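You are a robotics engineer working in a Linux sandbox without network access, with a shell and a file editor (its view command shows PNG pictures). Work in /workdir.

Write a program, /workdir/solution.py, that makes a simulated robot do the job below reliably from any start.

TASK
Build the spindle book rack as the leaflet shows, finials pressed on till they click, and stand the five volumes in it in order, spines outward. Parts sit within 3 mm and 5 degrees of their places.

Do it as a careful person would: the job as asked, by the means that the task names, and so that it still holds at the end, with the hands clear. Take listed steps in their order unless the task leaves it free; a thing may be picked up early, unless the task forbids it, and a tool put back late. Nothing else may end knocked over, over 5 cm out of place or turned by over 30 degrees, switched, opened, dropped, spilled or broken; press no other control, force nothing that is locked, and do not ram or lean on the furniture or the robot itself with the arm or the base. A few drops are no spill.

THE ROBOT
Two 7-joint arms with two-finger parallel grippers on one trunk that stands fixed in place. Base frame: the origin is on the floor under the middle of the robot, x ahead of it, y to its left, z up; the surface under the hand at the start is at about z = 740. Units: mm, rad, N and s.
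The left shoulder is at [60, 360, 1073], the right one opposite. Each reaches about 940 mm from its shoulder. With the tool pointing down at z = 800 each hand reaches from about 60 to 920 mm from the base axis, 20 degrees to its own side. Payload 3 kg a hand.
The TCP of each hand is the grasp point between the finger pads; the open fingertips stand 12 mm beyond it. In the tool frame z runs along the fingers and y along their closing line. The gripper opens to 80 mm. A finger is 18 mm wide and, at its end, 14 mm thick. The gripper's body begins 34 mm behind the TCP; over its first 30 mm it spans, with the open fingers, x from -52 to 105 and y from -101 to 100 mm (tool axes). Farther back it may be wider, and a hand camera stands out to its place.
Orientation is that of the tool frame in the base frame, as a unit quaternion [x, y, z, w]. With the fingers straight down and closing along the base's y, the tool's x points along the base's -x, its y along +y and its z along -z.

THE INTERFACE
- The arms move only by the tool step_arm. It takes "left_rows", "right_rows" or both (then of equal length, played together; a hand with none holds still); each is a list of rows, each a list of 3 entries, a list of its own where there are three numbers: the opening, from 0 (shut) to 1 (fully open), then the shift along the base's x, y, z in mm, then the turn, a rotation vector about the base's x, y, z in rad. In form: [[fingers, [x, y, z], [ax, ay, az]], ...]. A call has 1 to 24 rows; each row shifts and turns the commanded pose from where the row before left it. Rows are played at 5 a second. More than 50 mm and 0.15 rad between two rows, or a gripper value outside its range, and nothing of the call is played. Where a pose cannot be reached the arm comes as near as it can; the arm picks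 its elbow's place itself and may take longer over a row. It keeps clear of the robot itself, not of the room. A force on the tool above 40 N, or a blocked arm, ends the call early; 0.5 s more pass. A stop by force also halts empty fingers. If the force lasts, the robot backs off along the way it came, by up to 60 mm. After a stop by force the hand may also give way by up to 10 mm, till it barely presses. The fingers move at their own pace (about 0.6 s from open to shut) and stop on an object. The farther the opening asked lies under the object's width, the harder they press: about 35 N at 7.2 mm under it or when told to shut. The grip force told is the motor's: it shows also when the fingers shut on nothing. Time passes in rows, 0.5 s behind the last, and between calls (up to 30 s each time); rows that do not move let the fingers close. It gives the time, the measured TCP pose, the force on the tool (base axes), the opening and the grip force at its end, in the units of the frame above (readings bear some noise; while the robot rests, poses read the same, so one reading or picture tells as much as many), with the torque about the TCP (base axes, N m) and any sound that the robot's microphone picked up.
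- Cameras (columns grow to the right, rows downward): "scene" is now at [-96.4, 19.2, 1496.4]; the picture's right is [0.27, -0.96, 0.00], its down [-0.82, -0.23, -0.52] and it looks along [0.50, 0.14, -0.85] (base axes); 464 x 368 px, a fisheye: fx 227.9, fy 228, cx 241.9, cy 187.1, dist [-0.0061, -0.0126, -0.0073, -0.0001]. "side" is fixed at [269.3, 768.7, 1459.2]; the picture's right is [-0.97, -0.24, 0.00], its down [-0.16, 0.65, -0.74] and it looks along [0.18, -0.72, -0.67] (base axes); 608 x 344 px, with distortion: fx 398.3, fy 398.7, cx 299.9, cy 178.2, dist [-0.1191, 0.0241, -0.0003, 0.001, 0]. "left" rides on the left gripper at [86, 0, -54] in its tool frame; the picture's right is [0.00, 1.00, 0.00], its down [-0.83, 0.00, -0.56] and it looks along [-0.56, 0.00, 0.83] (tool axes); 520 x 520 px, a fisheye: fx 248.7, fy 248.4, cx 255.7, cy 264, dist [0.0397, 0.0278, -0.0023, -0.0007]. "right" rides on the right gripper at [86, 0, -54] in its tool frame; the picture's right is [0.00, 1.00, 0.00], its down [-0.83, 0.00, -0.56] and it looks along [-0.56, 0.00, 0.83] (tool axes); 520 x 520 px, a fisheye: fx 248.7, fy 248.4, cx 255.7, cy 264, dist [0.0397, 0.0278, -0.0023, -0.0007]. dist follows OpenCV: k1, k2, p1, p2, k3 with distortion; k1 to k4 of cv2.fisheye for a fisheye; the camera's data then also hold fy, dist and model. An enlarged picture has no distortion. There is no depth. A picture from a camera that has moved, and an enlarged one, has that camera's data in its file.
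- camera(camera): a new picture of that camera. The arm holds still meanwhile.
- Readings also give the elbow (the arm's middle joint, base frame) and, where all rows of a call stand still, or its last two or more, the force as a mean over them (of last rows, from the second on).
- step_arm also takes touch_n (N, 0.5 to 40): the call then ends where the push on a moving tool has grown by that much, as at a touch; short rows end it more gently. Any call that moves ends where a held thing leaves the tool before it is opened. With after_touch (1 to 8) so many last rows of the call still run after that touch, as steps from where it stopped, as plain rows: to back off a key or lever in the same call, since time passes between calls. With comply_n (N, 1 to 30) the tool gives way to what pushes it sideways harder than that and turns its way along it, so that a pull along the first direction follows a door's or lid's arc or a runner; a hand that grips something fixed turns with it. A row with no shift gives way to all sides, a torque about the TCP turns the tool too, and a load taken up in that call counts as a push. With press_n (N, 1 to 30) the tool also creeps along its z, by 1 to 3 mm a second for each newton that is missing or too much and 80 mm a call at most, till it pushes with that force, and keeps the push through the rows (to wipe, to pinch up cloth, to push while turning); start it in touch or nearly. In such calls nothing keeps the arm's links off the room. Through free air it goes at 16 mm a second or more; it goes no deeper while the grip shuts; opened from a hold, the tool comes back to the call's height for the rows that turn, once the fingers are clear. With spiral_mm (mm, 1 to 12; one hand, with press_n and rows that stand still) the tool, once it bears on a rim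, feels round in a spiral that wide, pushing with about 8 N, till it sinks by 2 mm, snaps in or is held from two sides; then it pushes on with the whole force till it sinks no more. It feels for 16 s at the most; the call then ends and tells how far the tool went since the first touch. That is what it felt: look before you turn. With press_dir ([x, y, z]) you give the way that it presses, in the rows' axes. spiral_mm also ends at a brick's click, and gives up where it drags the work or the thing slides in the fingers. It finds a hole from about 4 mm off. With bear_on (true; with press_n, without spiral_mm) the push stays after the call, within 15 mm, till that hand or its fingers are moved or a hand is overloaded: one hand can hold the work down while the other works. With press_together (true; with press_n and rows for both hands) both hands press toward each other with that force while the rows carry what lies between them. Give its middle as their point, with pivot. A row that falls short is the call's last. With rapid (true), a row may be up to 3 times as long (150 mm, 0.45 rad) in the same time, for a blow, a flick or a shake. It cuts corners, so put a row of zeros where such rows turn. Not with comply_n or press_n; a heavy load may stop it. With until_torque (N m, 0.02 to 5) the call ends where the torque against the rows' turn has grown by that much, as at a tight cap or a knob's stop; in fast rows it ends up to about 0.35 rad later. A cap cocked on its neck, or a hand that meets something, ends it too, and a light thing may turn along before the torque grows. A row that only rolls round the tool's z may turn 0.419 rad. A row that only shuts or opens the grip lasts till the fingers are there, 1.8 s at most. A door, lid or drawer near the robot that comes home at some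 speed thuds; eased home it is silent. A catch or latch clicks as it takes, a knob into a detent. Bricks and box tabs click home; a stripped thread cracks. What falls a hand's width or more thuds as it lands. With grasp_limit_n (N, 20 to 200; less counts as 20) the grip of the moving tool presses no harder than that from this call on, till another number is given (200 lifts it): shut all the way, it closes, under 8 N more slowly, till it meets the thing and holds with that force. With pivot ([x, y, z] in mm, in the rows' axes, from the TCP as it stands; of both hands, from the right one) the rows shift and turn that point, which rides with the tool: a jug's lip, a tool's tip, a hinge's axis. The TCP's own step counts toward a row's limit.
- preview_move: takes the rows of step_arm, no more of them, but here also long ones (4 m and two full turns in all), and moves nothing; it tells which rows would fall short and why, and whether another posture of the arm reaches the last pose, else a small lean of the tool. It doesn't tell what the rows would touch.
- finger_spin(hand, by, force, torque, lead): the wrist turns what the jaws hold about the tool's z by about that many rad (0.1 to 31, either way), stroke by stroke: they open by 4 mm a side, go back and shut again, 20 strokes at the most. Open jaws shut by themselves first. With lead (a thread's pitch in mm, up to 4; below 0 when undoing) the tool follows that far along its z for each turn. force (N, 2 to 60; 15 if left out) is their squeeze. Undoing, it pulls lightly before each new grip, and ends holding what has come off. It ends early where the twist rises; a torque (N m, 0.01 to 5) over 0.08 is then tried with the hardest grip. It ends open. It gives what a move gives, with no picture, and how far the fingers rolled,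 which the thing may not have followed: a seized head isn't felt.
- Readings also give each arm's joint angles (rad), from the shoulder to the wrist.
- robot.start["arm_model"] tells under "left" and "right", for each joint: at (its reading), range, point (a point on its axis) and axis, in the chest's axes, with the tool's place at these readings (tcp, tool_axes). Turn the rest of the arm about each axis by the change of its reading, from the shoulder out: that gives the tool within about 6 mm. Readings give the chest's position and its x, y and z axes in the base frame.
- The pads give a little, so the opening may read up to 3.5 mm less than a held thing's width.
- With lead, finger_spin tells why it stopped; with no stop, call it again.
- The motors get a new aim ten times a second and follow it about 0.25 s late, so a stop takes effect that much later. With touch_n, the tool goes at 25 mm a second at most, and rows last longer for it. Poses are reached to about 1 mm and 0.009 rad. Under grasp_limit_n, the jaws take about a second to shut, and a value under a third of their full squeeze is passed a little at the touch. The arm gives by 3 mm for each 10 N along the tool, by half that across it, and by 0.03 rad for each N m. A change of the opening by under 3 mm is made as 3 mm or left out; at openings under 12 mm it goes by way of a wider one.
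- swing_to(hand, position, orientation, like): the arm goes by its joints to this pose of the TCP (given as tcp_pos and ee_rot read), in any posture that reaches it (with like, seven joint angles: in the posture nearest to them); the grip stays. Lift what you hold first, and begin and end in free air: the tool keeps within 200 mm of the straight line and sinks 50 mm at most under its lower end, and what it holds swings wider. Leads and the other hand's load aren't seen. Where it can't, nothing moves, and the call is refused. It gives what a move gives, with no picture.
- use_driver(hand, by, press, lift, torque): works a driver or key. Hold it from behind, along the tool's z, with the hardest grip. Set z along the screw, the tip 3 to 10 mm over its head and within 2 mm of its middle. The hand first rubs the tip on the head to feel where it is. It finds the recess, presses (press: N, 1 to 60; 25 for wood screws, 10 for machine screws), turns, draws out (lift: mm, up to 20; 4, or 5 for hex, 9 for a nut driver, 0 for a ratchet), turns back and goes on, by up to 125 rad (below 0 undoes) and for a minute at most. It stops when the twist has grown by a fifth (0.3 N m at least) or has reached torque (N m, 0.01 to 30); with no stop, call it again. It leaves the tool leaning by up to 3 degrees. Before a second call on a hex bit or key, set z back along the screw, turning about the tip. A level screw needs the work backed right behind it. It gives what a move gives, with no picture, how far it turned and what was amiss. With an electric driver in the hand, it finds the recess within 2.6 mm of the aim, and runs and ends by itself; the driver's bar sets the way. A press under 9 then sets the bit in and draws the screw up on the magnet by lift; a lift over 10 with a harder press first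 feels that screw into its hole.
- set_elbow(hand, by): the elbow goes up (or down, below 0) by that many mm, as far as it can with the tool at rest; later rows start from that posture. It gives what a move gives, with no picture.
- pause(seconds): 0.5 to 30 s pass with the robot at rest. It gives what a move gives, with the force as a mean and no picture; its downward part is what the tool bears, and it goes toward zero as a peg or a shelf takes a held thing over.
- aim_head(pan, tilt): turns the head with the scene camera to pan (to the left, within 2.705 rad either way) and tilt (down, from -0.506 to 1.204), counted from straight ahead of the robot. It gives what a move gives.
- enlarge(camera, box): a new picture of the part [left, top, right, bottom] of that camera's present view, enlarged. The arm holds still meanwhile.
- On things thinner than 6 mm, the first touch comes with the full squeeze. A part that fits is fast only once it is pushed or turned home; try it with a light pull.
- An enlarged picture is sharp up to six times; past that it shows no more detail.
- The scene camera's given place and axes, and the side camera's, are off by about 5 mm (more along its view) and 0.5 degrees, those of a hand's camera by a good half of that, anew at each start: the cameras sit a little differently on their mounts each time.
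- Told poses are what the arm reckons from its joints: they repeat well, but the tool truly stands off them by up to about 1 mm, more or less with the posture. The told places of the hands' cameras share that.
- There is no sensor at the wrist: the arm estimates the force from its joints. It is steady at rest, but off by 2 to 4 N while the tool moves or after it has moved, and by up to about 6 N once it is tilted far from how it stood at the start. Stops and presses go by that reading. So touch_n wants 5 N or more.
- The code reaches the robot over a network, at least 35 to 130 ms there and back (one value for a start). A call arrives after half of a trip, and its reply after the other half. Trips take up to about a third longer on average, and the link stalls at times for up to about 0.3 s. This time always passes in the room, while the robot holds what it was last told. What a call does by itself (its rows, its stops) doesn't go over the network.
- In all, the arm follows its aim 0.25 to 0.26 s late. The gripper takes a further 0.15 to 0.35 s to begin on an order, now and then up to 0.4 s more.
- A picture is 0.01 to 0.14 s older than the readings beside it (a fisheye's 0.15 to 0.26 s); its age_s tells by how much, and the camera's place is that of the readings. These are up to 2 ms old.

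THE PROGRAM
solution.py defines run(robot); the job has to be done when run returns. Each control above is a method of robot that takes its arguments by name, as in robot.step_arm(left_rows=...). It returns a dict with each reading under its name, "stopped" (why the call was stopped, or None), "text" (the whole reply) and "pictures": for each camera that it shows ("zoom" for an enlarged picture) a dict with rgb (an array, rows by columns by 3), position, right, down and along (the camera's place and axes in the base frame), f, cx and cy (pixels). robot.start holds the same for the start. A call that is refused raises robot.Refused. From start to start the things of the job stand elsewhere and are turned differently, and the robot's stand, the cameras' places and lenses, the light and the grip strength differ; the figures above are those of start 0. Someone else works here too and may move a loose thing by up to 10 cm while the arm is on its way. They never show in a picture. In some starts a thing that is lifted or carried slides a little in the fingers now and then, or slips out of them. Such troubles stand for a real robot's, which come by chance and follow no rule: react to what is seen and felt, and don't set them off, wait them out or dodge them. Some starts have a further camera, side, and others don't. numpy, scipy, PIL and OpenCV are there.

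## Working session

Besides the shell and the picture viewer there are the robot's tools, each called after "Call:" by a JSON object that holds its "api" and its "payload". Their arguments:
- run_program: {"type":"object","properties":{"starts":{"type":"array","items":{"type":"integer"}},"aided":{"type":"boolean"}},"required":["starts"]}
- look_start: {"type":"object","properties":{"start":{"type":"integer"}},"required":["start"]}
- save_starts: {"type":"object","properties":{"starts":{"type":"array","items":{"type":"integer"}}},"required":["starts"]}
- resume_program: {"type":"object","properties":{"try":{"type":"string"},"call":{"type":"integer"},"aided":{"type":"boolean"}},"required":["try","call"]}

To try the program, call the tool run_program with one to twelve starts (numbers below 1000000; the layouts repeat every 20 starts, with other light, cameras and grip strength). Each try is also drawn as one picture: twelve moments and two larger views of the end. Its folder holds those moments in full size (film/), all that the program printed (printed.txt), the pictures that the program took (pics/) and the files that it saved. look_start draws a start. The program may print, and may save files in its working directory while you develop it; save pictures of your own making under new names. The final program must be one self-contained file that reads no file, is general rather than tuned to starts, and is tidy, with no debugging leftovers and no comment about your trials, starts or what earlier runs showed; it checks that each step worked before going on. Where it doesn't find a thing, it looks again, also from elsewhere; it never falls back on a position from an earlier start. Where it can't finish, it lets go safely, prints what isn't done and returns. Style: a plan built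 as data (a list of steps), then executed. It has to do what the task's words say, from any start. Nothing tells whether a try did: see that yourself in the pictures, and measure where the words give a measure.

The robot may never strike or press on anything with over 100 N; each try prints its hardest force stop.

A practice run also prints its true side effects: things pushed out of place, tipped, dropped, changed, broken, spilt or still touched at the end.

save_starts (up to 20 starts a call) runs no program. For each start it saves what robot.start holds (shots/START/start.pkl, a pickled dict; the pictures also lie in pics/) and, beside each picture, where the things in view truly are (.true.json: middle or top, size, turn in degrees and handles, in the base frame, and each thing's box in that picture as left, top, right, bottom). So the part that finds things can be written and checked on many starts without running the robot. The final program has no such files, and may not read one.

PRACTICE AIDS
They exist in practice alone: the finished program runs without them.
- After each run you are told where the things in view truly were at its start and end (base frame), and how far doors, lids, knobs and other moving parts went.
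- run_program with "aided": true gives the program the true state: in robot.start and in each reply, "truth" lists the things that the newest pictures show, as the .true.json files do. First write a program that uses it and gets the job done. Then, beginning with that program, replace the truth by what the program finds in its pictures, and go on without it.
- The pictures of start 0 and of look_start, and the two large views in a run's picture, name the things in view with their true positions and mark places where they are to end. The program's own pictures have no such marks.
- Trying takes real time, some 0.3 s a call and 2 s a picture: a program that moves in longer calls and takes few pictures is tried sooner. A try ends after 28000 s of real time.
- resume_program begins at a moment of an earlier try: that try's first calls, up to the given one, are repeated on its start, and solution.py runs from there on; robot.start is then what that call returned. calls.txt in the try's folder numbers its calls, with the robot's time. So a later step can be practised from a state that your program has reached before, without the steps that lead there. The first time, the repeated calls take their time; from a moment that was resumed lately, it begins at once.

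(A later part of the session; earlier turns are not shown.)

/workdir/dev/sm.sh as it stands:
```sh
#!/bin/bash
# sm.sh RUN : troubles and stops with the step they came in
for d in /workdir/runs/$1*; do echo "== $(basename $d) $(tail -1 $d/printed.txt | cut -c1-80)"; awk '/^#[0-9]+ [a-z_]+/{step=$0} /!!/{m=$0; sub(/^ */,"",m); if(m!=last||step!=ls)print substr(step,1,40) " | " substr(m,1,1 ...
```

Call:
{"api": "run_program", "payload": {"starts": [340,341,342,343,344,345,346,347,348,349,350,351], "aided": true}}

```text
start 340: the program ran to its end; ended at 1172 s after 888 calls; force stops 0; side effects: rack finial2 is still touched; picture: runs/062_start340/film.png
truly, at the start (base frame, mm): rack base middle [518.0, 125.0, 757.0], turned -90.0 degrees; spindle middle [580.0, -64.0, 796.0], turned 1.0 degrees; spindle middle [581.0, -114.0, 796.0], turned 1.0 degrees; spindle middle [581.0, -164.0, 796.0], turned 1.0 degrees; spindle middle [582.0, -214.0, 796.0], turned 1.0 degrees; long rail middle [361.0, 132.0, 747.0], turned -78.0 degrees; short rail middle [299.0, 255.0, 747.0], turned 1.0 degrees; short rail middle [337.0, -110.0, 747.0], turned 163.0 degrees; divider middle [478.0, -110.0, 784.0], turned -90.0 degrees; divider middle [478.0, -158.0, 784.0], turned -90.0 degrees; divider middle [478.0, -206.0, 784.0], turned -90.0 degrees; divider middle [478.0, -254.0, 784.0], turned -90.0 degrees; red volume middle [553.0, 432.0, 817.0], turned -95.0 degrees; blue volume middle [409.0, 346.0, 817.0], turned -95.0 degrees; yellow volume middle [547.0, 366.0, 817.0], turned -95.0 degrees; green volume middle [541.0, 300.0, 817.0], turned -95.0 degrees
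truly, at the end (base frame, mm): rack base middle [488.0, 125.0, 757.0], turned -90.0 degrees; spindle middle [544.0, 226.0, 808.0], turned -76.0 degrees; spindle middle [431.0, 23.0, 808.0], turned 15.0 degrees; spindle middle [432.0, 226.0, 808.0], turned 45.0 degrees; spindle middle [543.0, 23.0, 808.0], turned 30.0 degrees; long rail middle [543.0, 125.0, 839.0], turned -90.0 degrees; short rail middle [487.0, 22.0, 839.0], turned -90.0 degrees; short rail middle [488.0, 226.0, 839.0], turned -90.0 degrees; divider middle [480.0, 184.0, 796.0], turned -91.0 degrees; divider middle [480.0, 144.0, 796.0], turned -91.0 degrees; divider middle [479.0, 105.0, 796.0], turned -90.0 degrees; divider middle [480.0, 65.0, 796.0], turned -90.0 degrees; red volume middle [553.0, 432.0, 817.0], turned -95.0 degrees; blue volume middle [409.0, 346.0, 817.0], turned -95.0 degrees; yellow volume middle [547.0, 366.0, 817.0], turned -95.0 degrees; green volume middle [541.0, 300.0, 817.0], turned -95.0 degrees
back left finial <run_path>.Trouble: the right hand finds no free way
off: volume 1:[-228.6, 73.0, -28.0]t0 volume 2:[-181.8, -71.0, -28.0]t0 volume 3:[-241.0, 67.0, -28.0]t0 volume 4:[-214.2, 61.0, -28.0]t0 4 clicks 0 343 MB

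start 341: the program ran to its end; ended at 1514 s after 992 calls; force stops 0; side effects: none; picture: runs/062_start341/film.png
truly, at the start (base frame, mm): rack base middle [510.0, 18.0, 757.0], turned 86.0 degrees; spindle middle [595.0, -164.0, 796.0], turned -4.0 degrees; spindle middle [592.0, -214.0, 796.0], turned -4.0 degrees; spindle middle [588.0, -264.0, 796.0], turned -4.0 degrees; spindle middle [585.0, -314.0, 796.0], turned -4.0 degrees; long rail middle [352.0, 43.0, 747.0], turned -87.0 degrees; short rail middle [288.0, -11.0, 747.0], turned -14.0 degrees; short rail middle [322.0, -290.0, 747.0], turned 176.0 degrees; divider middle [485.0, -163.0, 784.0], turned -90.0 degrees; divider middle [485.0, -211.0, 784.0], turned -90.0 degrees; divider middle [485.0, -259.0, 784.0], turned -90.0 degrees; divider middle [485.0, -307.0, 784.0], turned -90.0 degrees; red volume middle [553.0, 338.0, 817.0], turned -98.0 degrees; blue volume middle [405.0, 259.0, 817.0], turned -98.0 degrees; yellow volume middle [544.0, 273.0, 817.0], turned -98.0 degrees; green volume middle [535.0, 207.0, 817.0], turned -98.0 degrees
truly, at the end (base frame, mm): rack base middle [510.0, 18.0, 757.0], turned 86.0 degrees; spindle middle [573.0, 117.0, 808.0], turned -34.0 degrees; spindle middle [560.0, -87.0, 808.0], turned 11.0 degrees; spindle middle [461.0, 124.0, 808.0], turned 41.0 degrees; spindle middle [448.0, -79.0, 808.0], turned 27.0 degrees; long rail middle [455.0, 22.0, 839.0], turned -94.0 degrees; short rail middle [505.0, -83.0, 839.0], turned 86.0 degrees; short rail middle [517.0, 121.0, 839.0], turned 86.0 degrees; divider middle [515.0, -41.0, 796.0], turned -94.0 degrees; divider middle [517.0, -2.0, 796.0], turned -94.0 degrees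; divider middle [520.0, 38.0, 796.0], turned -94.0 degrees; divider middle [522.0, 77.0, 796.0], turned -94.0 degrees; red volume middle [514.0, -61.0, 845.0], turned 87.0 degrees; blue volume middle [516.0, -21.0, 845.0], turned 87.0 degrees; yellow volume middle [519.0, 19.0, 845.0], turned 86.0 degrees; green volume middle [522.0, 56.0, 845.0], turned 87.0 degrees
off: 0 clicks 4 323 MB

start 342: the program ran to its end; ended at 1446 s after 958 calls; force stops 0; side effects: none; picture: runs/062_start342/film.png
truly, at the start (base frame, mm): rack base middle [727.0, 135.0, 757.0], turned -90.0 degrees; spindle middle [795.0, -60.0, 796.0], turned 0.0 degrees; spindle middle [795.0, -110.0, 796.0], turned 0.0 degrees; spindle middle [795.0, -160.0, 796.0], turned 0.0 degrees; spindle middle [795.0, -210.0, 796.0], turned 0.0 degrees; long rail middle [506.0, -25.0, 747.0], turned 89.0 degrees; short rail middle [494.0, 235.0, 747.0], turned 8.0 degrees; short rail middle [457.0, -10.0, 747.0], turned -179.0 degrees; divider middle [675.0, -48.0, 784.0], turned -87.0 degrees; divider middle [678.0, -96.0, 784.0], turned -87.0 degrees; divider middle [680.0, -144.0, 784.0], turned -87.0 degrees; divider middle [682.0, -192.0, 784.0], turned -87.0 degrees; red volume middle [746.0, 451.0, 817.0], turned -86.0 degrees; blue volume middle [617.0, 344.0, 817.0], turned -86.0 degrees; yellow volume middle [750.0, 385.0, 817.0], turned -86.0 degrees; green volume middle [754.0, 319.0, 817.0], turned -86.0 degrees
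truly, at the end (base frame, mm): rack base middle [700.0, 135.0, 757.0], turned -89.0 degrees; spindle middle [755.0, 238.0, 808.0], turned 76.0 degrees; spindle middle [645.0, 33.0, 808.0], turned 16.0 degrees; spindle middle [643.0, 237.0, 808.0], turned 30.0 degrees; spindle middle [756.0, 34.0, 808.0], turned 15.0 degrees; long rail middle [756.0, 136.0, 839.0], turned 90.0 degrees; short rail middle [701.0, 33.0, 839.0], turned -89.0 degrees; short rail middle [700.0, 238.0, 839.0], turned -90.0 degrees; divider middle [691.0, 195.0, 796.0], turned -90.0 degrees; divider middle [692.0, 155.0, 796.0], turned -89.0 degrees; divider middle [693.0, 76.0, 796.0], turned -89.0 degrees; divider middle [691.0, 116.0, 796.0], turned -90.0 degrees; red volume middle [692.0, 216.0, 845.0], turned -90.0 degrees; blue volume middle [691.0, 174.0, 845.0], turned -90.0 degrees; yellow volume middle [692.0, 134.0, 845.0], turned -90.0 degrees; green volume middle [692.0, 95.0, 845.0], turned -90.0 degrees
off: volume 1:[-2.7, 1.4, 0.0]t0 1 clicks 4 319 MB

start 343: the program ran to its end; ended at 704 s after 513 calls; force stops 0; side effects: none; picture: runs/062_start343/film.png
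truly, at the start (base frame, mm): rack base middle [562.0, 72.0, 757.0], turned -93.0 degrees; spindle middle [635.0, -91.0, 796.0], turned 0.0 degrees; spindle middle [635.0, -141.0, 796.0], turned 0.0 degrees; spindle middle [636.0, -191.0, 796.0], turned 0.0 degrees; spindle middle [636.0, -241.0, 796.0], turned 0.0 degrees; long rail middle [385.0, 73.0, 747.0], turned 89.0 degrees; short rail middle [357.0, -124.0, 747.0], turned 149.0 degrees; short rail middle [391.0, -313.0, 747.0], turned -140.0 degrees; divider middle [522.0, -107.0, 784.0], turned -89.0 degrees; divider middle [522.0, -155.0, 784.0], turned -89.0 degrees; divider middle [523.0, -203.0, 784.0], turned -89.0 degrees; divider middle [523.0, -251.0, 784.0], turned -89.0 degrees; red volume middle [606.0, 397.0, 817.0], turned -95.0 degrees; blue volume middle [461.0, 312.0, 817.0], turned -95.0 degrees; yellow volume middle [600.0, 332.0, 817.0], turned -95.0 degrees; green volume middle [594.0, 266.0, 817.0], turned -95.0 degrees
truly, at the end (base frame, mm): rack base middle [551.0, 73.0, 757.0], turned -93.0 degrees; spindle middle [635.0, -91.0, 796.0], turned 0.0 degrees; spindle middle [635.0, -141.0, 796.0], turned 0.0 degrees; spindle middle [636.0, -191.0, 796.0], turned 0.0 degrees; spindle middle [636.0, -241.0, 796.0], turned 0.0 degrees; long rail middle [385.0, 73.0, 747.0], turned 89.0 degrees; short rail middle [357.0, -124.0, 747.0], turned 149.0 degrees; short rail middle [391.0, -313.0, 747.0], turned -140.0 degrees; divider middle [544.0, 93.0, 796.0], turned -93.0 degrees; divider middle [523.0, -186.0, 762.0], turned -82.0 degrees; divider middle [543.0, 54.0, 796.0], turned 87.0 degrees; divider middle [545.0, 133.0, 796.0], turned -93.0 degrees; red volume middle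 [606.0, 397.0, 817.0], turned -95.0 degrees; blue volume middle [461.0, 312.0, 817.0], turned -95.0 degrees; yellow volume middle [600.0, 332.0, 817.0], turned -95.0 degrees; green volume middle [594.0, 266.0, 817.0], turned -95.0 degrees
divider 4 <run_path>.Trouble: the divider cannot be got at
off: divider 4:[-39.4, 1.0, 0.0]t0 back left spindle:[260.9, 36.5, -12.0]t0 back right spindle:[57.9, 36.5, -12.0]t0 front left spindle:[260.9, 148.5, -12.0]t0 12 clicks 0 319 MB

start 344: the program ran to its end; ended at 1831 s after 1246 calls; force stops 0; side effects: none; picture: runs/062_start344/film.png
truly, at the start (base frame, mm): rack base middle [531.0, 10.0, 757.0], turned -86.0 degrees; spindle middle [597.0, -169.0, 796.0], turned -6.0 degrees; spindle middle [592.0, -219.0, 796.0], turned -6.0 degrees; spindle middle [587.0, -268.0, 796.0], turned -6.0 degrees; spindle middle [582.0, -318.0, 796.0], turned -6.0 degrees; long rail middle [408.0, 46.0, 747.0], turned -85.0 degrees; short rail middle [321.0, 140.0, 747.0], turned 169.0 degrees; short rail middle [302.0, -346.0, 747.0], turned -7.0 degrees; divider middle [459.0, -204.0, 784.0], turned -90.0 degrees; divider middle [459.0, -252.0, 784.0], turned -90.0 degrees; divider middle [459.0, -300.0, 784.0], turned -90.0 degrees; divider middle [459.0, -348.0, 784.0], turned -90.0 degrees; red volume middle [557.0, 336.0, 817.0], turned -89.0 degrees; blue volume middle [424.0, 234.0, 817.0], turned -89.0 degrees; yellow volume middle [559.0, 270.0, 817.0], turned -89.0 degrees; green volume middle [561.0, 204.0, 817.0], turned -89.0 degrees
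truly, at the end (base frame, mm): rack base middle [504.0, 8.0, 757.0], turned -86.0 degrees; spindle middle [455.0, -97.0, 808.0], turned 20.0 degrees; spindle middle [442.0, 106.0, 808.0], turned 34.0 degrees; spindle middle [567.0, -90.0, 808.0], turned 18.0 degrees; spindle middle [553.0, 114.0, 808.0], turned 34.0 degrees; long rail middle [560.0, 12.0, 839.0], turned -86.0 degrees; short rail middle [498.0, 110.0, 839.0], turned -86.0 degrees; short rail middle [511.0, -93.0, 839.0], turned -86.0 degrees; divider middle [492.0, 67.0, 796.0], turned -86.0 degrees; divider middle [494.0, 27.0, 796.0], turned -86.0 degrees; divider middle [497.0, -12.0, 796.0], turned -86.0 degrees; divider middle [500.0, -51.0, 796.0], turned -86.0 degrees; red volume middle [490.0, 85.0, 845.0], turned -86.0 degrees; blue volume middle [495.0, 47.0, 845.0], turned -86.0 degrees; yellow volume middle [496.0, 7.0, 845.0], turned -86.0 degrees; green volume middle [498.0, -30.0, 845.0], turned -86.0 degrees
off: 0 clicks 4 328 MB

start 345: the program ran to its end; ended at 1602 s after 1111 calls; force stops 0; side effects: none; picture: runs/062_start345/film.png
truly, at the start (base frame, mm): rack base middle [717.0, 52.0, 757.0], turned -90.0 degrees; spindle middle [795.0, -110.0, 796.0], turned 0.0 degrees; spindle middle [795.0, -160.0, 796.0], turned 0.0 degrees; spindle middle [795.0, -210.0, 796.0], turned 0.0 degrees; spindle middle [795.0, -260.0, 796.0], turned 0.0 degrees; long rail middle [591.0, 9.0, 747.0], turned -91.0 degrees; short rail middle [486.0, 97.0, 747.0], turned -4.0 degrees; short rail middle [526.0, -152.0, 747.0], turned 93.0 degrees; divider middle [684.0, -135.0, 784.0], turned -91.0 degrees; divider middle [684.0, -183.0, 784.0], turned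 -91.0 degrees; divider middle [683.0, -231.0, 784.0], turned -91.0 degrees; divider middle [682.0, -279.0, 784.0], turned -91.0 degrees; red volume middle [763.0, 381.0, 817.0], turned -90.0 degrees; blue volume middle [627.0, 282.0, 817.0], turned -90.0 degrees; yellow volume middle [763.0, 315.0, 817.0], turned -90.0 degrees; green volume middle [763.0, 249.0, 817.0], turned -90.0 degrees
truly, at the end (base frame, mm): rack base middle [696.0, 52.0, 757.0], turned -90.0 degrees; spindle middle [640.0, -50.0, 808.0], turned 15.0 degrees; spindle middle [640.0, 154.0, 808.0], turned 34.0 degrees; spindle middle [752.0, -49.0, 808.0], turned 15.0 degrees; spindle middle [751.0, 154.0, 808.0], turned 30.0 degrees; long rail middle [752.0, 53.0, 839.0], turned -90.0 degrees; short rail middle [696.0, -49.0, 839.0], turned -90.0 degrees; short rail middle [696.0, 154.0, 839.0], turned -90.0 degrees; divider middle [687.0, -7.0, 796.0], turned -90.0 degrees; divider middle [688.0, 32.0, 796.0], turned -90.0 degrees; divider middle [688.0, 72.0, 796.0], turned -90.0 degrees; divider middle [687.0, 111.0, 796.0], turned -90.0 degrees; red volume middle [687.0, 130.0, 845.0], turned -90.0 degrees; blue volume middle [687.0, 91.0, 845.0], turned -90.0 degrees; yellow volume middle [688.0, 51.0, 845.0], turned -90.0 degrees; green volume middle [688.0, 14.0, 845.0], turned -90.0 degrees
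off: 0 clicks 4 318 MB

start 346: the program ran to its end; ended at 490 s after 315 calls; force stops 0; side effects: none; picture: runs/062_start346/film.png
truly, at the start (base frame, mm): rack base middle [582.0, 58.0, 757.0], turned -92.0 degrees; spindle middle [645.0, -110.0, 796.0], turned 0.0 degrees; spindle middle [645.0, -160.0, 796.0], turned 0.0 degrees; spindle middle [645.0, -210.0, 796.0], turned 0.0 degrees; spindle middle [645.0, -260.0, 796.0], turned 0.0 degrees; long rail middle [454.0, 96.0, 747.0], turned -101.0 degrees; short rail middle [383.0, 153.0, 747.0], turned -175.0 degrees; short rail middle [374.0, -89.0, 747.0], turned 49.0 degrees; divider middle [549.0, -152.0, 784.0], turned -94.0 degrees; divider middle [545.0, -200.0, 784.0], turned -94.0 degrees; divider middle [542.0, -248.0, 784.0], turned -94.0 degrees; divider middle [539.0, -296.0, 784.0], turned -94.0 degrees; red volume middle [605.0, 395.0, 817.0], turned -90.0 degrees; blue volume middle [469.0, 296.0, 817.0], turned -90.0 degrees; yellow volume middle [605.0, 329.0, 817.0], turned -90.0 degrees; green volume middle [605.0, 263.0, 817.0], turned -90.0 degrees
truly, at the end (base frame, mm): rack base middle [538.0, 61.0, 757.0], turned -91.0 degrees; spindle middle [645.0, -110.0, 796.0], turned 0.0 degrees; spindle middle [645.0, -160.0, 796.0], turned 0.0 degrees; spindle middle [645.0, -210.0, 796.0], turned 0.0 degrees; spindle middle [645.0, -260.0, 796.0], turned 0.0 degrees; long rail middle [530.0, -430.0, 747.0], turned 165.0 degrees; short rail middle [383.0, 153.0, 747.0], turned -175.0 degrees; short rail middle [374.0, -89.0, 747.0], turned 49.0 degrees; divider middle [548.0, -161.0, 784.0], turned -94.0 degrees; divider middle [545.0, -200.0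, 784.0], turned -94.0 degrees; divider middle [537.0, -104.0, 756.0], turned -94.0 degrees; divider middle [531.0, 120.0, 796.0], turned -91.0 degrees; red volume middle [605.0, 395.0, 817.0], turned -90.0 degrees; blue volume middle [469.0, 296.0, 817.0], turned -90.0 degrees; yellow volume middle [605.0, 329.0, 817.0], turned -90.0 degrees; green volume middle [605.0, 263.0, 817.0], turned -90.0 degrees
divider 2 <run_path>.Trouble: the divider cannot be got at
off: divider 2:[-39.3, -0.0, 0.0]t0 divider 3:[-78.5, -0.0, 0.0]t0 divider 4:[106.2, 9.9, -40.0]t75 back left spindle:[270.6, 54.0, -12.0]t0 14 clicks 0 314 MB

start 347: the program ran to its end; ended at 1586 s after 1108 calls; force stops 0; side effects: none; picture: runs/062_start347/film.png
truly, at the start (base frame, mm): rack base middle [516.0, 64.0, 757.0], turned -91.0 degrees; spindle middle [592.0, -97.0, 796.0], turned 0.0 degrees; spindle middle [593.0, -147.0, 796.0], turned 0.0 degrees; spindle middle [593.0, -197.0, 796.0], turned 0.0 degrees; spindle middle [593.0, -247.0, 796.0], turned 0.0 degrees; long rail middle [376.0, 34.0, 747.0], turned -89.0 degrees; short rail middle [330.0, 152.0, 747.0], turned 0.0 degrees; short rail middle [551.0, -326.0, 747.0], turned -81.0 degrees; divider middle [480.0, -101.0, 784.0], turned -90.0 degrees; divider middle [480.0, -149.0, 784.0], turned -90.0 degrees; divider middle [480.0, -197.0, 784.0], turned -90.0 degrees; divider middle [480.0, -245.0, 784.0], turned -90.0 degrees; red volume middle [549.0, 393.0, 817.0], turned -92.0 degrees; blue volume middle [410.0, 298.0, 817.0], turned -92.0 degrees; yellow volume middle [547.0, 327.0, 817.0], turned -92.0 degrees; green volume middle [545.0, 261.0, 817.0], turned -92.0 degrees
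truly, at the end (base frame, mm): rack base middle [496.0, 65.0, 757.0], turned -91.0 degrees; spindle middle [438.0, -36.0, 808.0], turned 30.0 degrees; spindle middle [443.0, 168.0, 808.0], turned 44.0 degrees; spindle middle [551.0, -39.0, 808.0], turned 14.0 degrees; spindle middle [555.0, 165.0, 808.0], turned 44.0 degrees; long rail middle [553.0, 64.0, 839.0], turned -91.0 degrees; short rail middle [499.0, 167.0, 839.0], turned -91.0 degrees; short rail middle [495.0, -38.0, 839.0], turned -91.0 degrees; divider middle [489.0, 124.0, 796.0], turned -91.0 degrees; divider middle [489.0, 84.0, 796.0], turned -91.0 degrees; divider middle [488.0, 45.0, 796.0], turned -91.0 degrees; divider middle [487.0, 6.0, 796.0], turned -91.0 degrees; red volume middle [491.0, 143.0, 845.0], turned -91.0 degrees; blue volume middle [489.0, 103.0, 845.0], turned -91.0 degrees; yellow volume middle [488.0, 66.0, 845.0], turned -91.0 degrees; green volume middle [488.0, 26.0, 845.0], turned -91.0 degrees
off: 0 clicks 4 329 MB

start 348: the program ran to its end; ended at 1480 s after 1025 calls; force stops 0; side effects: none; picture: runs/062_start348/film.png
truly, at the start (base frame, mm): rack base middle [720.0, 34.0, 757.0], turned -93.0 degrees; spindle middle [777.0, -172.0, 796.0], turned 0.0 degrees; spindle middle [777.0, -222.0, 796.0], turned 0.0 degrees; spindle middle [777.0, -272.0, 796.0], turned 0.0 degrees; spindle middle [777.0, -322.0, 796.0], turned 0.0 degrees; long rail middle [590.0, 50.0, 747.0], turned -84.0 degrees; short rail middle [522.0, 94.0, 747.0], turned 12.0 degrees; short rail middle [510.0, -310.0, 747.0], turned -8.0 degrees; divider middle [654.0, -151.0, 784.0], turned -87.0 degrees; divider middle [656.0, -199.0, 784.0], turned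 -87.0 degrees; divider middle [658.0, -247.0, 784.0], turned -87.0 degrees; divider middle [661.0, -295.0, 784.0], turned -87.0 degrees; red volume middle [750.0, 340.0, 817.0], turned -92.0 degrees; blue volume middle [611.0, 244.0, 817.0], turned -92.0 degrees; yellow volume middle [748.0, 274.0, 817.0], turned -92.0 degrees; green volume middle [747.0, 208.0, 817.0], turned -92.0 degrees
truly, at the end (base frame, mm): rack base middle [691.0, 36.0, 757.0], turned -93.0 degrees; spindle middle [630.0, -63.0, 808.0], turned 12.0 degrees; spindle middle [640.0, 141.0, 808.0], turned 43.0 degrees; spindle middle [742.0, -69.0, 808.0], turned 27.0 degrees; spindle middle [752.0, 135.0, 808.0], turned 57.0 degrees; long rail middle [746.0, 33.0, 839.0], turned -93.0 degrees; short rail middle [696.0, 138.0, 839.0], turned -93.0 degrees; short rail middle [686.0, -66.0, 839.0], turned -93.0 degrees; divider middle [686.0, 95.0, 796.0], turned -93.0 degrees; divider middle [679.0, -23.0, 796.0], turned -93.0 degrees; divider middle [682.0, 17.0, 796.0], turned -93.0 degrees; divider middle [684.0, 56.0, 796.0], turned -93.0 degrees; red volume middle [686.0, 114.0, 845.0], turned -93.0 degrees; blue volume middle [685.0, 76.0, 845.0], turned -93.0 degrees; yellow volume middle [683.0, 38.0, 845.0], turned -93.0 degrees; green volume middle [681.0, -3.0, 845.0], turned -93.0 degrees
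off: 0 clicks 4 322 MB

start 349: the program ran to its end; ended at 1436 s after 931 calls; force stops 0; side effects: none; picture: runs/062_start349/film.png
truly, at the start (base frame, mm): rack base middle [543.0, 124.0, 757.0], turned 91.0 degrees; spindle middle [640.0, -100.0, 796.0], turned 1.0 degrees; spindle middle [641.0, -150.0, 796.0], turned 1.0 degrees; spindle middle [642.0, -200.0, 796.0], turned 1.0 degrees; spindle middle [643.0, -250.0, 796.0], turned 1.0 degrees; long rail middle [315.0, 135.0, 747.0], turned -87.0 degrees; short rail middle [409.0, 182.0, 747.0], turned 21.0 degrees; short rail middle [355.0, -95.0, 747.0], turned 94.0 degrees; divider middle [519.0, -58.0, 784.0], turned -88.0 degrees; divider middle [521.0, -106.0, 784.0], turned -88.0 degrees; divider middle [523.0, -154.0, 784.0], turned -88.0 degrees; divider middle [524.0, -202.0, 784.0], turned -88.0 degrees; red volume middle [613.0, 431.0, 817.0], turned -90.0 degrees; blue volume middle [477.0, 332.0, 817.0], turned -90.0 degrees; yellow volume middle [613.0, 365.0, 817.0], turned -90.0 degrees; green volume middle [613.0, 299.0, 817.0], turned -90.0 degrees
truly, at the end (base frame, mm): rack base middle [543.0, 124.0, 757.0], turned 91.0 degrees; spindle middle [598.0, 227.0, 808.0], turned -59.0 degrees; spindle middle [602.0, 23.0, 808.0], turned 16.0 degrees; spindle middle [486.0, 224.0, 808.0], turned 47.0 degrees; spindle middle [489.0, 21.0, 808.0], turned 32.0 degrees; long rail middle [488.0, 122.0, 839.0], turned -89.0 degrees; short rail middle [542.0, 225.0, 839.0], turned 91.0 degrees; short rail middle [545.0, 22.0, 839.0], turned 91.0 degrees; divider middle [551.0, 143.0, 796.0], turned -89.0 degrees; divider middle [550.0, 183.0, 796.0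], turned -89.0 degrees; divider middle [552.0, 104.0, 796.0], turned -89.0 degrees; divider middle [553.0, 64.0, 796.0], turned -89.0 degrees; red volume middle [552.0, 44.0, 845.0], turned 91.0 degrees; blue volume middle [552.0, 85.0, 845.0], turned 91.0 degrees; yellow volume middle [551.0, 123.0, 845.0], turned 91.0 degrees; green volume middle [550.0, 162.0, 845.0], turned 91.0 degrees
off: 0 clicks 4 321 MB

start 350: the program ran to its end; ended at 1373 s after 926 calls; force stops 0; side effects: none; picture: runs/062_start350/film.png
truly, at the start (base frame, mm): rack base middle [675.0, 58.0, 757.0], turned -94.0 degrees; spindle middle [795.0, -110.0, 796.0], turned 0.0 degrees; spindle middle [795.0, -160.0, 796.0], turned 0.0 degrees; spindle middle [795.0, -210.0, 796.0], turned 0.0 degrees; spindle middle [795.0, -260.0, 796.0], turned 0.0 degrees; long rail middle [477.0, 43.0, 747.0], turned -99.0 degrees; short rail middle [546.0, 137.0, 747.0], turned 12.0 degrees; short rail middle [554.0, -26.0, 747.0], turned 5.0 degrees; divider middle [685.0, -113.0, 784.0], turned -90.0 degrees; divider middle [685.0, -161.0, 784.0], turned -90.0 degrees; divider middle [685.0, -209.0, 784.0], turned -90.0 degrees; divider middle [685.0, -257.0, 784.0], turned -90.0 degrees; red volume middle [763.0, 381.0, 817.0], turned -90.0 degrees; blue volume middle [627.0, 282.0, 817.0], turned -90.0 degrees; yellow volume middle [763.0, 315.0, 817.0], turned -90.0 degrees; green volume middle [763.0, 249.0, 817.0], turned -90.0 degrees
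truly, at the end (base frame, mm): rack base middle [675.0, 58.0, 757.0], turned -94.0 degrees; spindle middle [612.0, -40.0, 808.0], turned 11.0 degrees; spindle middle [627.0, 164.0, 808.0], turned 27.0 degrees; spindle middle [724.0, -48.0, 808.0], turned 10.0 degrees; spindle middle [739.0, 156.0, 808.0], turned 41.0 degrees; long rail middle [731.0, 54.0, 839.0], turned -94.0 degrees; short rail middle [668.0, -44.0, 839.0], turned -94.0 degrees; short rail middle [683.0, 160.0, 839.0], turned -94.0 degrees; divider middle [663.0, -1.0, 796.0], turned -94.0 degrees; divider middle [666.0, 39.0, 796.0], turned -94.0 degrees; divider middle [668.0, 78.0, 796.0], turned -94.0 degrees; divider middle [672.0, 117.0, 796.0], turned -95.0 degrees; red volume middle [672.0, 136.0, 845.0], turned -95.0 degrees; blue volume middle [671.0, 96.0, 845.0], turned -94.0 degrees; yellow volume middle [668.0, 59.0, 845.0], turned -94.0 degrees; green volume middle [665.0, 19.0, 845.0], turned -94.0 degrees
off: 0 clicks 4 314 MB

start 351: the program ran to its end; ended at 2884 s after 2154 calls; force stops 0; side effects: none; picture: runs/062_start351/film.png
truly, at the start (base frame, mm): rack base middle [766.0, 12.0, 757.0], turned -95.0 degrees; spindle middle [845.0, -160.0, 796.0], turned 0.0 degrees; spindle middle [845.0, -210.0, 796.0], turned 0.0 degrees; spindle middle [845.0, -260.0, 796.0], turned 0.0 degrees; spindle middle [845.0, -310.0, 796.0], turned 0.0 degrees; long rail middle [634.0, -32.0, 747.0], turned -98.0 degrees; short rail middle [569.0, -101.0, 747.0], turned 179.0 degrees; short rail middle [506.0, 39.0, 747.0], turned -175.0 degrees; divider middle [740.0, -169.0, 784.0], turned -86.0 degrees; divider middle [744.0, -216.0, 784.0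], turned -86.0 degrees; divider middle [747.0, -264.0, 784.0], turned -86.0 degrees; divider middle [750.0, -312.0, 784.0], turned -86.0 degrees; red volume middle [813.0, 331.0, 817.0], turned -90.0 degrees; blue volume middle [677.0, 232.0, 817.0], turned -90.0 degrees; yellow volume middle [813.0, 265.0, 817.0], turned -90.0 degrees; green volume middle [813.0, 199.0, 817.0], turned -90.0 degrees
truly, at the end (base frame, mm): rack base middle [732.0, 16.0, 757.0], turned -95.0 degrees; spindle middle [669.0, -82.0, 808.0], turned 11.0 degrees; spindle middle [685.0, 121.0, 808.0], turned 29.0 degrees; spindle middle [780.0, -92.0, 808.0], turned 25.0 degrees; spindle middle [796.0, 110.0, 809.0], turned 34.0 degrees; long rail middle [788.0, 7.0, 840.0], turned -95.0 degrees; short rail middle [724.0, -88.0, 839.0], turned -96.0 degrees; short rail middle [740.0, 114.0, 840.0], turned -96.0 degrees; divider middle [720.0, -43.0, 796.0], turned -95.0 degrees; divider middle [723.0, -3.0, 796.0], turned -95.0 degrees; divider middle [726.0, 36.0, 796.0], turned -94.0 degrees; divider middle [729.0, 75.0, 796.0], turned -95.0 degrees; red volume middle [812.0, 278.0, 799.0], turned -85.0 degrees; blue volume middle [677.0, 232.0, 817.0], turned -90.0 degrees; yellow volume middle [813.0, 219.0, 802.0], turned -90.0 degrees; green volume middle [813.0, 163.0, 811.0], turned -90.0 degrees
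volume 1 <run_path>.Trouble: no red volume is to be seen
off: back left spindle:[2.3, -0.4, 1.0]t4 back right spindle:[1.9, 1.2, 0.0]t3 back rail:[4.1, 0.6, 1.0]t0 left rail:[3.2, -0.5, 1.0]t1 9 clicks 4 313 MB
```

```bash
cd /workdir && dev/sm.sh 062 9; cat dev/f.sh
```

```text
== 062_start340 off: volume 1:[-228.6, 73.0, -28.0]t0 volume 2:[-181.8, -71.0, -28.0]t0 volume 3
#99 make_room | !! the long rail slipped out of the jaws
#672 install back left finial | !! the right hand finds no free way
#700 install back left finial | !! the right arm does not reach that far
#737 install back left finial | !! the right hand finds no free way
#755 install back left finial | !! the right arm does not reach that far
#759 install back left finial | !! the right arm does not reach that far
#763 install back left finial | !! the right arm does not reach that far
#771 install back left finial | !! the right arm does not reach that far
#777 install back left finial | !! the right arm does not reach that far
== 062_start341 off: 0 clicks 4 323 MB
#677 install front left finial | !! the finial lies otherwise than it did
== 062_start342 off: volume 1:[-2.7, 1.4, 0.0]t0 1 clicks 4 319 MB
#624 install back right finial | !! the finial lies otherwise than it did
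== 062_start343 off: divider 4:[-39.4, 1.0, 0.0]t0 back left spindle:[260.9, 36.5, -12.0]t0 back
#106 make_room | !! the rack is not where it was
#210 install divider 2 | !! the divider slipped out of the jaws
#259 install divider 2 | !! the divider slipped out of the jaws
#360 install divider 3 | !! the divider is not where it was
#407 install divider 3 | !! the divider is not where it was
#449 install divider 3 | !! the divider cannot be got at
#451 install divider 3 | !! the divider cannot be got at
#453 install divider 3 | !! the right hand finds no free way
#486 install divider 4 | !! the divider cannot be got at
== 062_start344 off: 0 clicks 4 328 MB
#608 install back left finial | !! the finial slipped out of the jaws
#661 install back left finial | !! the left hand finds no free way
#843 install front right finial | !! the finial is not where it was
#887 install front right finial | !! the finial is not where it was
#934 install front right finial | !! the finial is not where it was
#978 install front right finial | !! the finial is not where it was
== 062_start345 off: 0 clicks 4 318 MB
#596 install back left finial | !! the finial lies otherwise than it did
#605 install back left finial | !! the finial slipped out of the jaws
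#655 install back left finial | !! the finial slipped out of the jaws
#1029 install volume 5 | !! the purple volume slipped out of the jaws
== 062_start346 off: divider 2:[-39.3, -0.0, 0.0]t0 divider 3:[-78.5, -0.0, 0.0]t0 divider 4:[10
#241 install divider 2 | !! the divider slipped out of the jaws
#290 install divider 2 | !! the divider cannot be got at
#292 install divider 2 | !! the divider cannot be got at
#294 install divider 2 | !! the divider cannot be got at
#296 install divider 2 | !! the divider cannot be got at
#298 install divider 2 | !! the divider cannot be got at
#300 install divider 2 | !! the divider cannot be got at
#302 install divider 2 | !! the divider cannot be got at
#304 install divider 2 | !! the divider cannot be got at
== 062_start347 off: 0 clicks 4 329 MB
#581 install back left finial | !! the finial slipped out of the jaws
#631 install back left finial | !! the right hand finds no free way
#634 install back left finial | !! the right hand finds no free way
#679 install back right finial | !! the finial slipped out of the jaws
#959 install volume 3 | !! the yellow volume slipped out of the jaws
== 062_start348 off: 0 clicks 4 322 MB
#103 make_room | !! the long rail slipped out of the jaws
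#304 install divider 4 | !! the divider slipped out of the jaws
#687 install back right finial | !! the finial lies otherwise than it did
#791 install front right finial | !! the finial lies otherwise than it did
== 062_start349 off: 0 clicks 4 321 MB
#650 install front left finial | !! the finial lies otherwise than it did
#704 install front right finial | !! the finial lies otherwise than it did
== 062_start350 off: 0 clicks 4 314 MB
#583 install back left finial | !! the finial lies otherwise than it did
== 062_start351 off: back left spindle:[2.3, -0.4, 1.0]t4 back right spindle:[1.9, 1.2, 0.0]t3 b
#794 install volume 1 | !! the red volume slipped out of the jaws
#880 install volume 1 | !! no red volume is to be seen
#988 install volume 1 | !! no red volume is to be seen
#1113 install volume 1 | !! no red volume is to be seen
#1189 install volume 1 | !! no red volume is to be seen
#1302 install volume 1 | !! no red volume is to be seen
#1430 install volume 1 | !! no red volume is to be seen
#1506 install volume 1 | !! no red volume is to be seen
#1633 install volume 1 | !! no red volume is to be seen
f () 
{ 
    awk -v a="$2" -v b="$3" '{if(match($0,/[#@][0-9]+/)){n=substr($0,RSTART+1,RLENGTH-1)+0}} n>=a&&n<=b' runs/$1/log.txt | grep -vE 'lift_elbow|swing_back|watch_rack|-> True  $' | sed 's/; the commanded.*//; s/stopped in row/row/; s/, /,/g' | cut -c1-${4:-130}
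}
```

```bash
cd /workdir && . dev/f.sh; f 062_start340 600 760 170 | grep -v "resting\|_finial @" | head -90
```

```text
  load @600 s0.78 d[-0.8,-0.0,0.2] r[-0.0,-0.3,0.0] T[1.3,-0.4,-0.7] y0 t1
  -> True F[0.3,-1.1,1.5] gap17.0 
 #602 press left rail
   re_rack @608 s0.66 d[-0.1,-0.4,-0.7] r[0.0,0.0,-0.2] T[1.1,0.3,1.5] y0 t0
  #608 inspect left left rail
   re_rack @610 s0.65 d[-0.0,0.1,-0.6] r[0.0,0.0,-0.0] T[1.2,0.2,1.4] y0 t0
   inspect @610 s0.76 d[-0.1,0.4,-0.3] r[0.5,-0.2,0.0] T[0.4,-0.3,0.6] y0 t0
   -> (-0.1,0.4,-0.3|0.0)  
   #612 step_arm {'touch_n': 12} STOP row 14 (left hand): the force on the tool changed by as much as was asked
  #613 inspect left left rail
   re_rack @615 s0.66 d[-0.0,-0.2,-0.8] r[0.0,0.0,-0.0] T[1.3,0.4,1.5] y1 t0
   inspect @615 s0.78 d[-0.2,0.4,-0.4] r[0.5,-0.3,0.2] T[0.4,-0.1,0.8] y1 t0
   -> (-0.2,0.4,-0.4|0.2)  
  -> (0.64,(-0.2,0.4,-0.4|0.2))  
#615 install right rail
 #615 grasp short rail(299.9,256.1,739.8|90.9) Way[right c3.5 [300.0,256.0,754.0] yaw91 lean[0.0,0.0] rel0.0]
  -> None gap17.2 
 #630 bring right right rail
   load @635 s0.79 d[-0.0,-0.3,-0.0] r[0.0,-0.0,0.0] T[1.0,-0.8,0.9] y1 t2
   re_rack @635 s0.65 d[-0.8,-0.3,-0.8] r[0.0,0.0,0.5] T[1.5,-0.4,1.6] y-0 t0
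  -> Way[right c1.9 [486.0,23.0,847.0] yaw-1 lean[0.0,0.0] rel1]  
 #635 aim right right rail Way[right c1.9 [486.0,23.0,847.0] yaw-1 lean[0.0,0.0] rel1]
  load @639 s0.76 d[-0.0,0.1,0.2] r[0.0,-0.0,0.0] T[0.8,-0.6,0.9] y-0 t2
  load @642 s0.76 d[-0.0,0.0,0.0] r[0.0,-0.0,0.0] T[0.5,-0.6,0.3] y1 t2
  load @645 s0.75 d[0.0,-0.0,0.0] r[0.0,-0.0,0.0] T[0.5,-0.9,-0.1] y0 t2
  re_rack @645 s0.64 d[0.4,-0.1,-0.6] r[0.0,0.0,0.1] T[1.3,-0.3,1.4] y-0 t0
  load @648 s0.75 d[0.0,0.0,-0.0] r[0.0,-0.0,0.0] T[0.4,-0.9,0.5] y0 t2
  re_rack @648 s0.63 d[0.1,0.0,-0.6] r[0.0,0.0,0.0] T[1.2,-0.3,1.4] y-0 t0
 #648 insert right Way[right c1.9 [486.0,23.0,847.0] yaw-1 lean[0.0,0.0] rel1]
  load @652 s0.67 d[-0.7,0.4,0.8] r[-0.0,-0.1,-0.0] T[1.4,-1.3,-1.2] y0 t1
  -> True F[-0.5,0.5,1.0] gap17.2 
 #654 press right rail
   re_rack @665 s0.63 d[1.1,0.0,-0.6] r[0.0,0.0,-0.2] T[1.2,0.8,1.3] y0 t0
  #665 inspect left right rail
   re_rack @667 s0.71 d[0.0,0.1,-0.4] r[0.0,0.0,-0.1] T[1.0,0.6,1.2] y0 t0
   inspect @667 s0.70 d[-0.4,-0.3,-0.2] r[0.0,0.2,-0.0] T[0.4,-0.9,0.4] y0 t0
   -> (-0.4,-0.3,-0.2|-0.0)  
   #669 step_arm {'touch_n': 12} STOP row 14 (left hand): the force on the tool changed by as much as was asked
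  #670 inspect left right rail
   re_rack @672 s0.69 d[-0.1,-0.3,-0.2] r[0.0,0.0,0.0] T[1.1,0.9,1.0] y0 t0
   inspect @672 s0.75 d[-0.7,-0.1,2.3] r[0.3,3.6,-0.2] T[0.5,-0.6,0.2] y0 t0
   -> (-0.7,-0.1,2.3|-0.2)  
  -> (0.64,(-0.7,-0.1,2.3|-0.2))  
#672 install back left finial
 #672 grasp finial(285.8,101.2,749.0|121.1) Way[right c10.6 [275.0,118.0,756.0] yaw121 lean[0.0,42.0] rel0.0]
  !! the right hand finds no free way
 !! the right hand finds no free way
#697 recover 0
#700 install back left finial
 #700 detour finial(285.8,101.2,749.0|121.1) back left finial
  -> (Way[right c1.5 [275.0,118.0,754.0] yaw121 lean[-0.0,-0.0] rel0.0],Way[right c1.6 [317.0,115.0,754.0] yaw120 lean[0.0,-0.0] rel0.0])  
 #700 relocate finial(285.8,101.2,749.0|121.1) Way[right c1.5 [275.0,118.0,754.0] yaw121 lean[-0.0,-0.0] rel0.0] Way[right c1.6 [317.0,115.0,754.0] yaw120 lean[0.0,-0.0] 
  #700 grasp finial(285.8,101.2,749.0|121.1) Way[right c1.5 [275.0,118.0,754.0] yaw121 lean[-0.0,-0.0] rel0.0]
   -> None gap17.7 
  #711 set_down Way[right c1.6 [317.0,115.0,754.0] yaw120 lean[0.0,-0.0] rel0.0]
   load @714 s0.63 d[0.0,-0.0,0.0] r[-0.0,0.0,-0.0]
 #719 grasp finial(326.8,97.8,749.0|119.2) Way[right c5.9 [317.0,115.0,756.0] yaw119 lean[0.0,48.0] rel0.0]
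  -> None gap17.7 
 #729 bring right back left finial
  !! the right arm does not reach that far
 !! the right arm does not reach that far
#735 recover 1
#737 install back left finial
 #737 bring right back left finial
  !! the right hand finds no free way
 !! the right hand finds no free way
#753 recover 2
#755 install back left finial
 #755 bring right back left finial
  !! the right arm does not reach that far
 !! the right arm does not reach that far
#757 recover 3
#759 install back left finial
 #759 bring right back left finial
  !! the right arm does not reach that far
 !! the right arm does not reach that far
```

```bash
cd /workdir && awk '/^#672 install/,0' runs/062_start340/log.txt | grep -v "resting\|_finial @" | cut -c1-230 | head -70; sed -n 670,700p runs/062_start340/calls.txt | tr '\n' ';'
```

```text
#672 install back left finial
 #672 grasp finial(285.8,101.2,749.0|121.1) Way[right c10.6 [275.0, 118.0, 756.0] yaw121 lean[0.0, 42.0] rel0.0]
   #674 lift_elbow left (514.4,22.9,897.0|-180.0) q [-0.1, 0.4, 0.8] -> [-0.0, 0.4, 0.7] plan [0.6, 0.3, 0.0] 0.1
   #677 swing_back left (514.1,22.9,952.2|-180.0) q [-0.1, 0.3, 0.7] -> [0.6, 0.2, 0.0] plan [0.6, 0.2, 0.0] 0.3
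   #681 lift_elbow left (160.1,720.0,1019.7|-104.8) q [-0.5, -0.7, -0.8] -> [-0.9, -0.5, -0.4] plan [-1.3, -0.5, 0.0] 0.9
  !! the right hand finds no free way
 !! the right hand finds no free way
#697 recover 0
#700 install back left finial
 #700 detour finial(285.8,101.2,749.0|121.1) back left finial
  -> (Way[right c1.5 [275.0, 118.0, 754.0] yaw121 lean[-0.0, -0.0] rel0.0],Way[right c1.6 [317.0, 115.0, 754.0] yaw120 lean[0.0, -0.0] rel0.0])  
 #700 relocate finial(285.8,101.2,749.0|121.1) Way[right c1.5 [275.0, 118.0, 754.0] yaw121 lean[-0.0, -0.0] rel0.0] Way[right c1.6 [317.0, 115.0, 754.0] yaw120 lean[0.0, -0.0] rel0.0]
  #700 grasp finial(285.8,101.2,749.0|121.1) Way[right c1.5 [275.0, 118.0, 754.0] yaw121 lean[-0.0, -0.0] rel0.0]
   -> None gap17.7 
  #711 set_down Way[right c1.6 [317.0, 115.0, 754.0] yaw120 lean[0.0, -0.0] rel0.0]
   load @714 s0.63 d[0.0, -0.0, 0.0] r[-0.0, 0.0, -0.0]
 #719 grasp finial(326.8,97.8,749.0|119.2) Way[right c5.9 [317.0, 115.0, 756.0] yaw119 lean[0.0, 48.0] rel0.0]
  -> None gap17.7 
 #729 bring right back left finial
  !! the right arm does not reach that far
 !! the right arm does not reach that far
#735 recover 1
#737 install back left finial
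 #737 bring right back left finial
  !! the right hand finds no free way
 !! the right hand finds no free way
#753 recover 2
#755 install back left finial
 #755 bring right back left finial
  !! the right arm does not reach that far
 !! the right arm does not reach that far
#757 recover 3
#759 install back left finial
 #759 bring right back left finial
  !! the right arm does not reach that far
 !! the right arm does not reach that far
#761 recover 4
#763 install back left finial
 #763 bring right back left finial
  !! the right arm does not reach that far
 !! the right arm does not reach that far
#769 recover 5
#771 install back left finial
 #771 bring right back left finial
  !! the right arm does not reach that far
 !! the right arm does not reach that far
#775 recover 6
#777 install back left finial
 #777 bring right back left finial
  !! the right arm does not reach that far
 !! the right arm does not reach that far
#779 recover 7
#781 install back left finial
 #781 bring right back left finial
  #781 set_down Way[right c0.0 [317.0, 115.0, 757.0] yaw119 lean[0.0, 48.0] rel0.0]
   !! the right hand finds no free way
  !! the right hand finds no free way
 !! the right hand finds no free way
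#797 recover 8
#799 install back left finial
 #799 bring right back left finial
  #799 set_down Way[right c0.0 [317.0, 115.0, 757.0] yaw119 lean[0.0, 48.0] rel0.0]
   !! the right hand finds no free way
  !! the right hand finds no free way
 !! the right hand finds no free way
#815 recover 9
#817 install back left finial
 #817 bring right back left finial
  #817 set_down Way[right c0.0 [317.0, 115.0, 757.0] yaw119 lean[0.0, 48.0] rel0.0]
   !! the right hand finds no free way
670 1049.8 s step_arm;671 1050.9 s pause;672 1051.0 s enlarge;673 1052.4 s step_arm;674 1053.5 s set_elbow;675 1053.6 s preview_move;676 1055.0 s step_arm;677 1057.0 s swing_to;678 1057.1 s preview_move;679 1062.6 s step_arm;680 1064.4 s step_arm;681 1065.7 s set_elbow;682 1065.9 s preview_move;683 1066.0 s preview_move;684 1066.1 s preview_move;685 1066.2 s preview_move;686 1066.3 s preview_move;687 1066.5 s preview_move;688 1066.6 s preview_move;689 1066.7 s preview_move;690 1066.9 s preview_move;691 1067.0 s preview_move;692 1067.1 s preview_move;693 1067.2 s preview_move;694 1067.4 s preview_move;695 1067.5 s preview_move;696 1067.6 s preview_move;697 1067.7 s preview_move;698 1068.8 s pause;699 1069.9 s pause;700 1071.1 s step_arm;
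```

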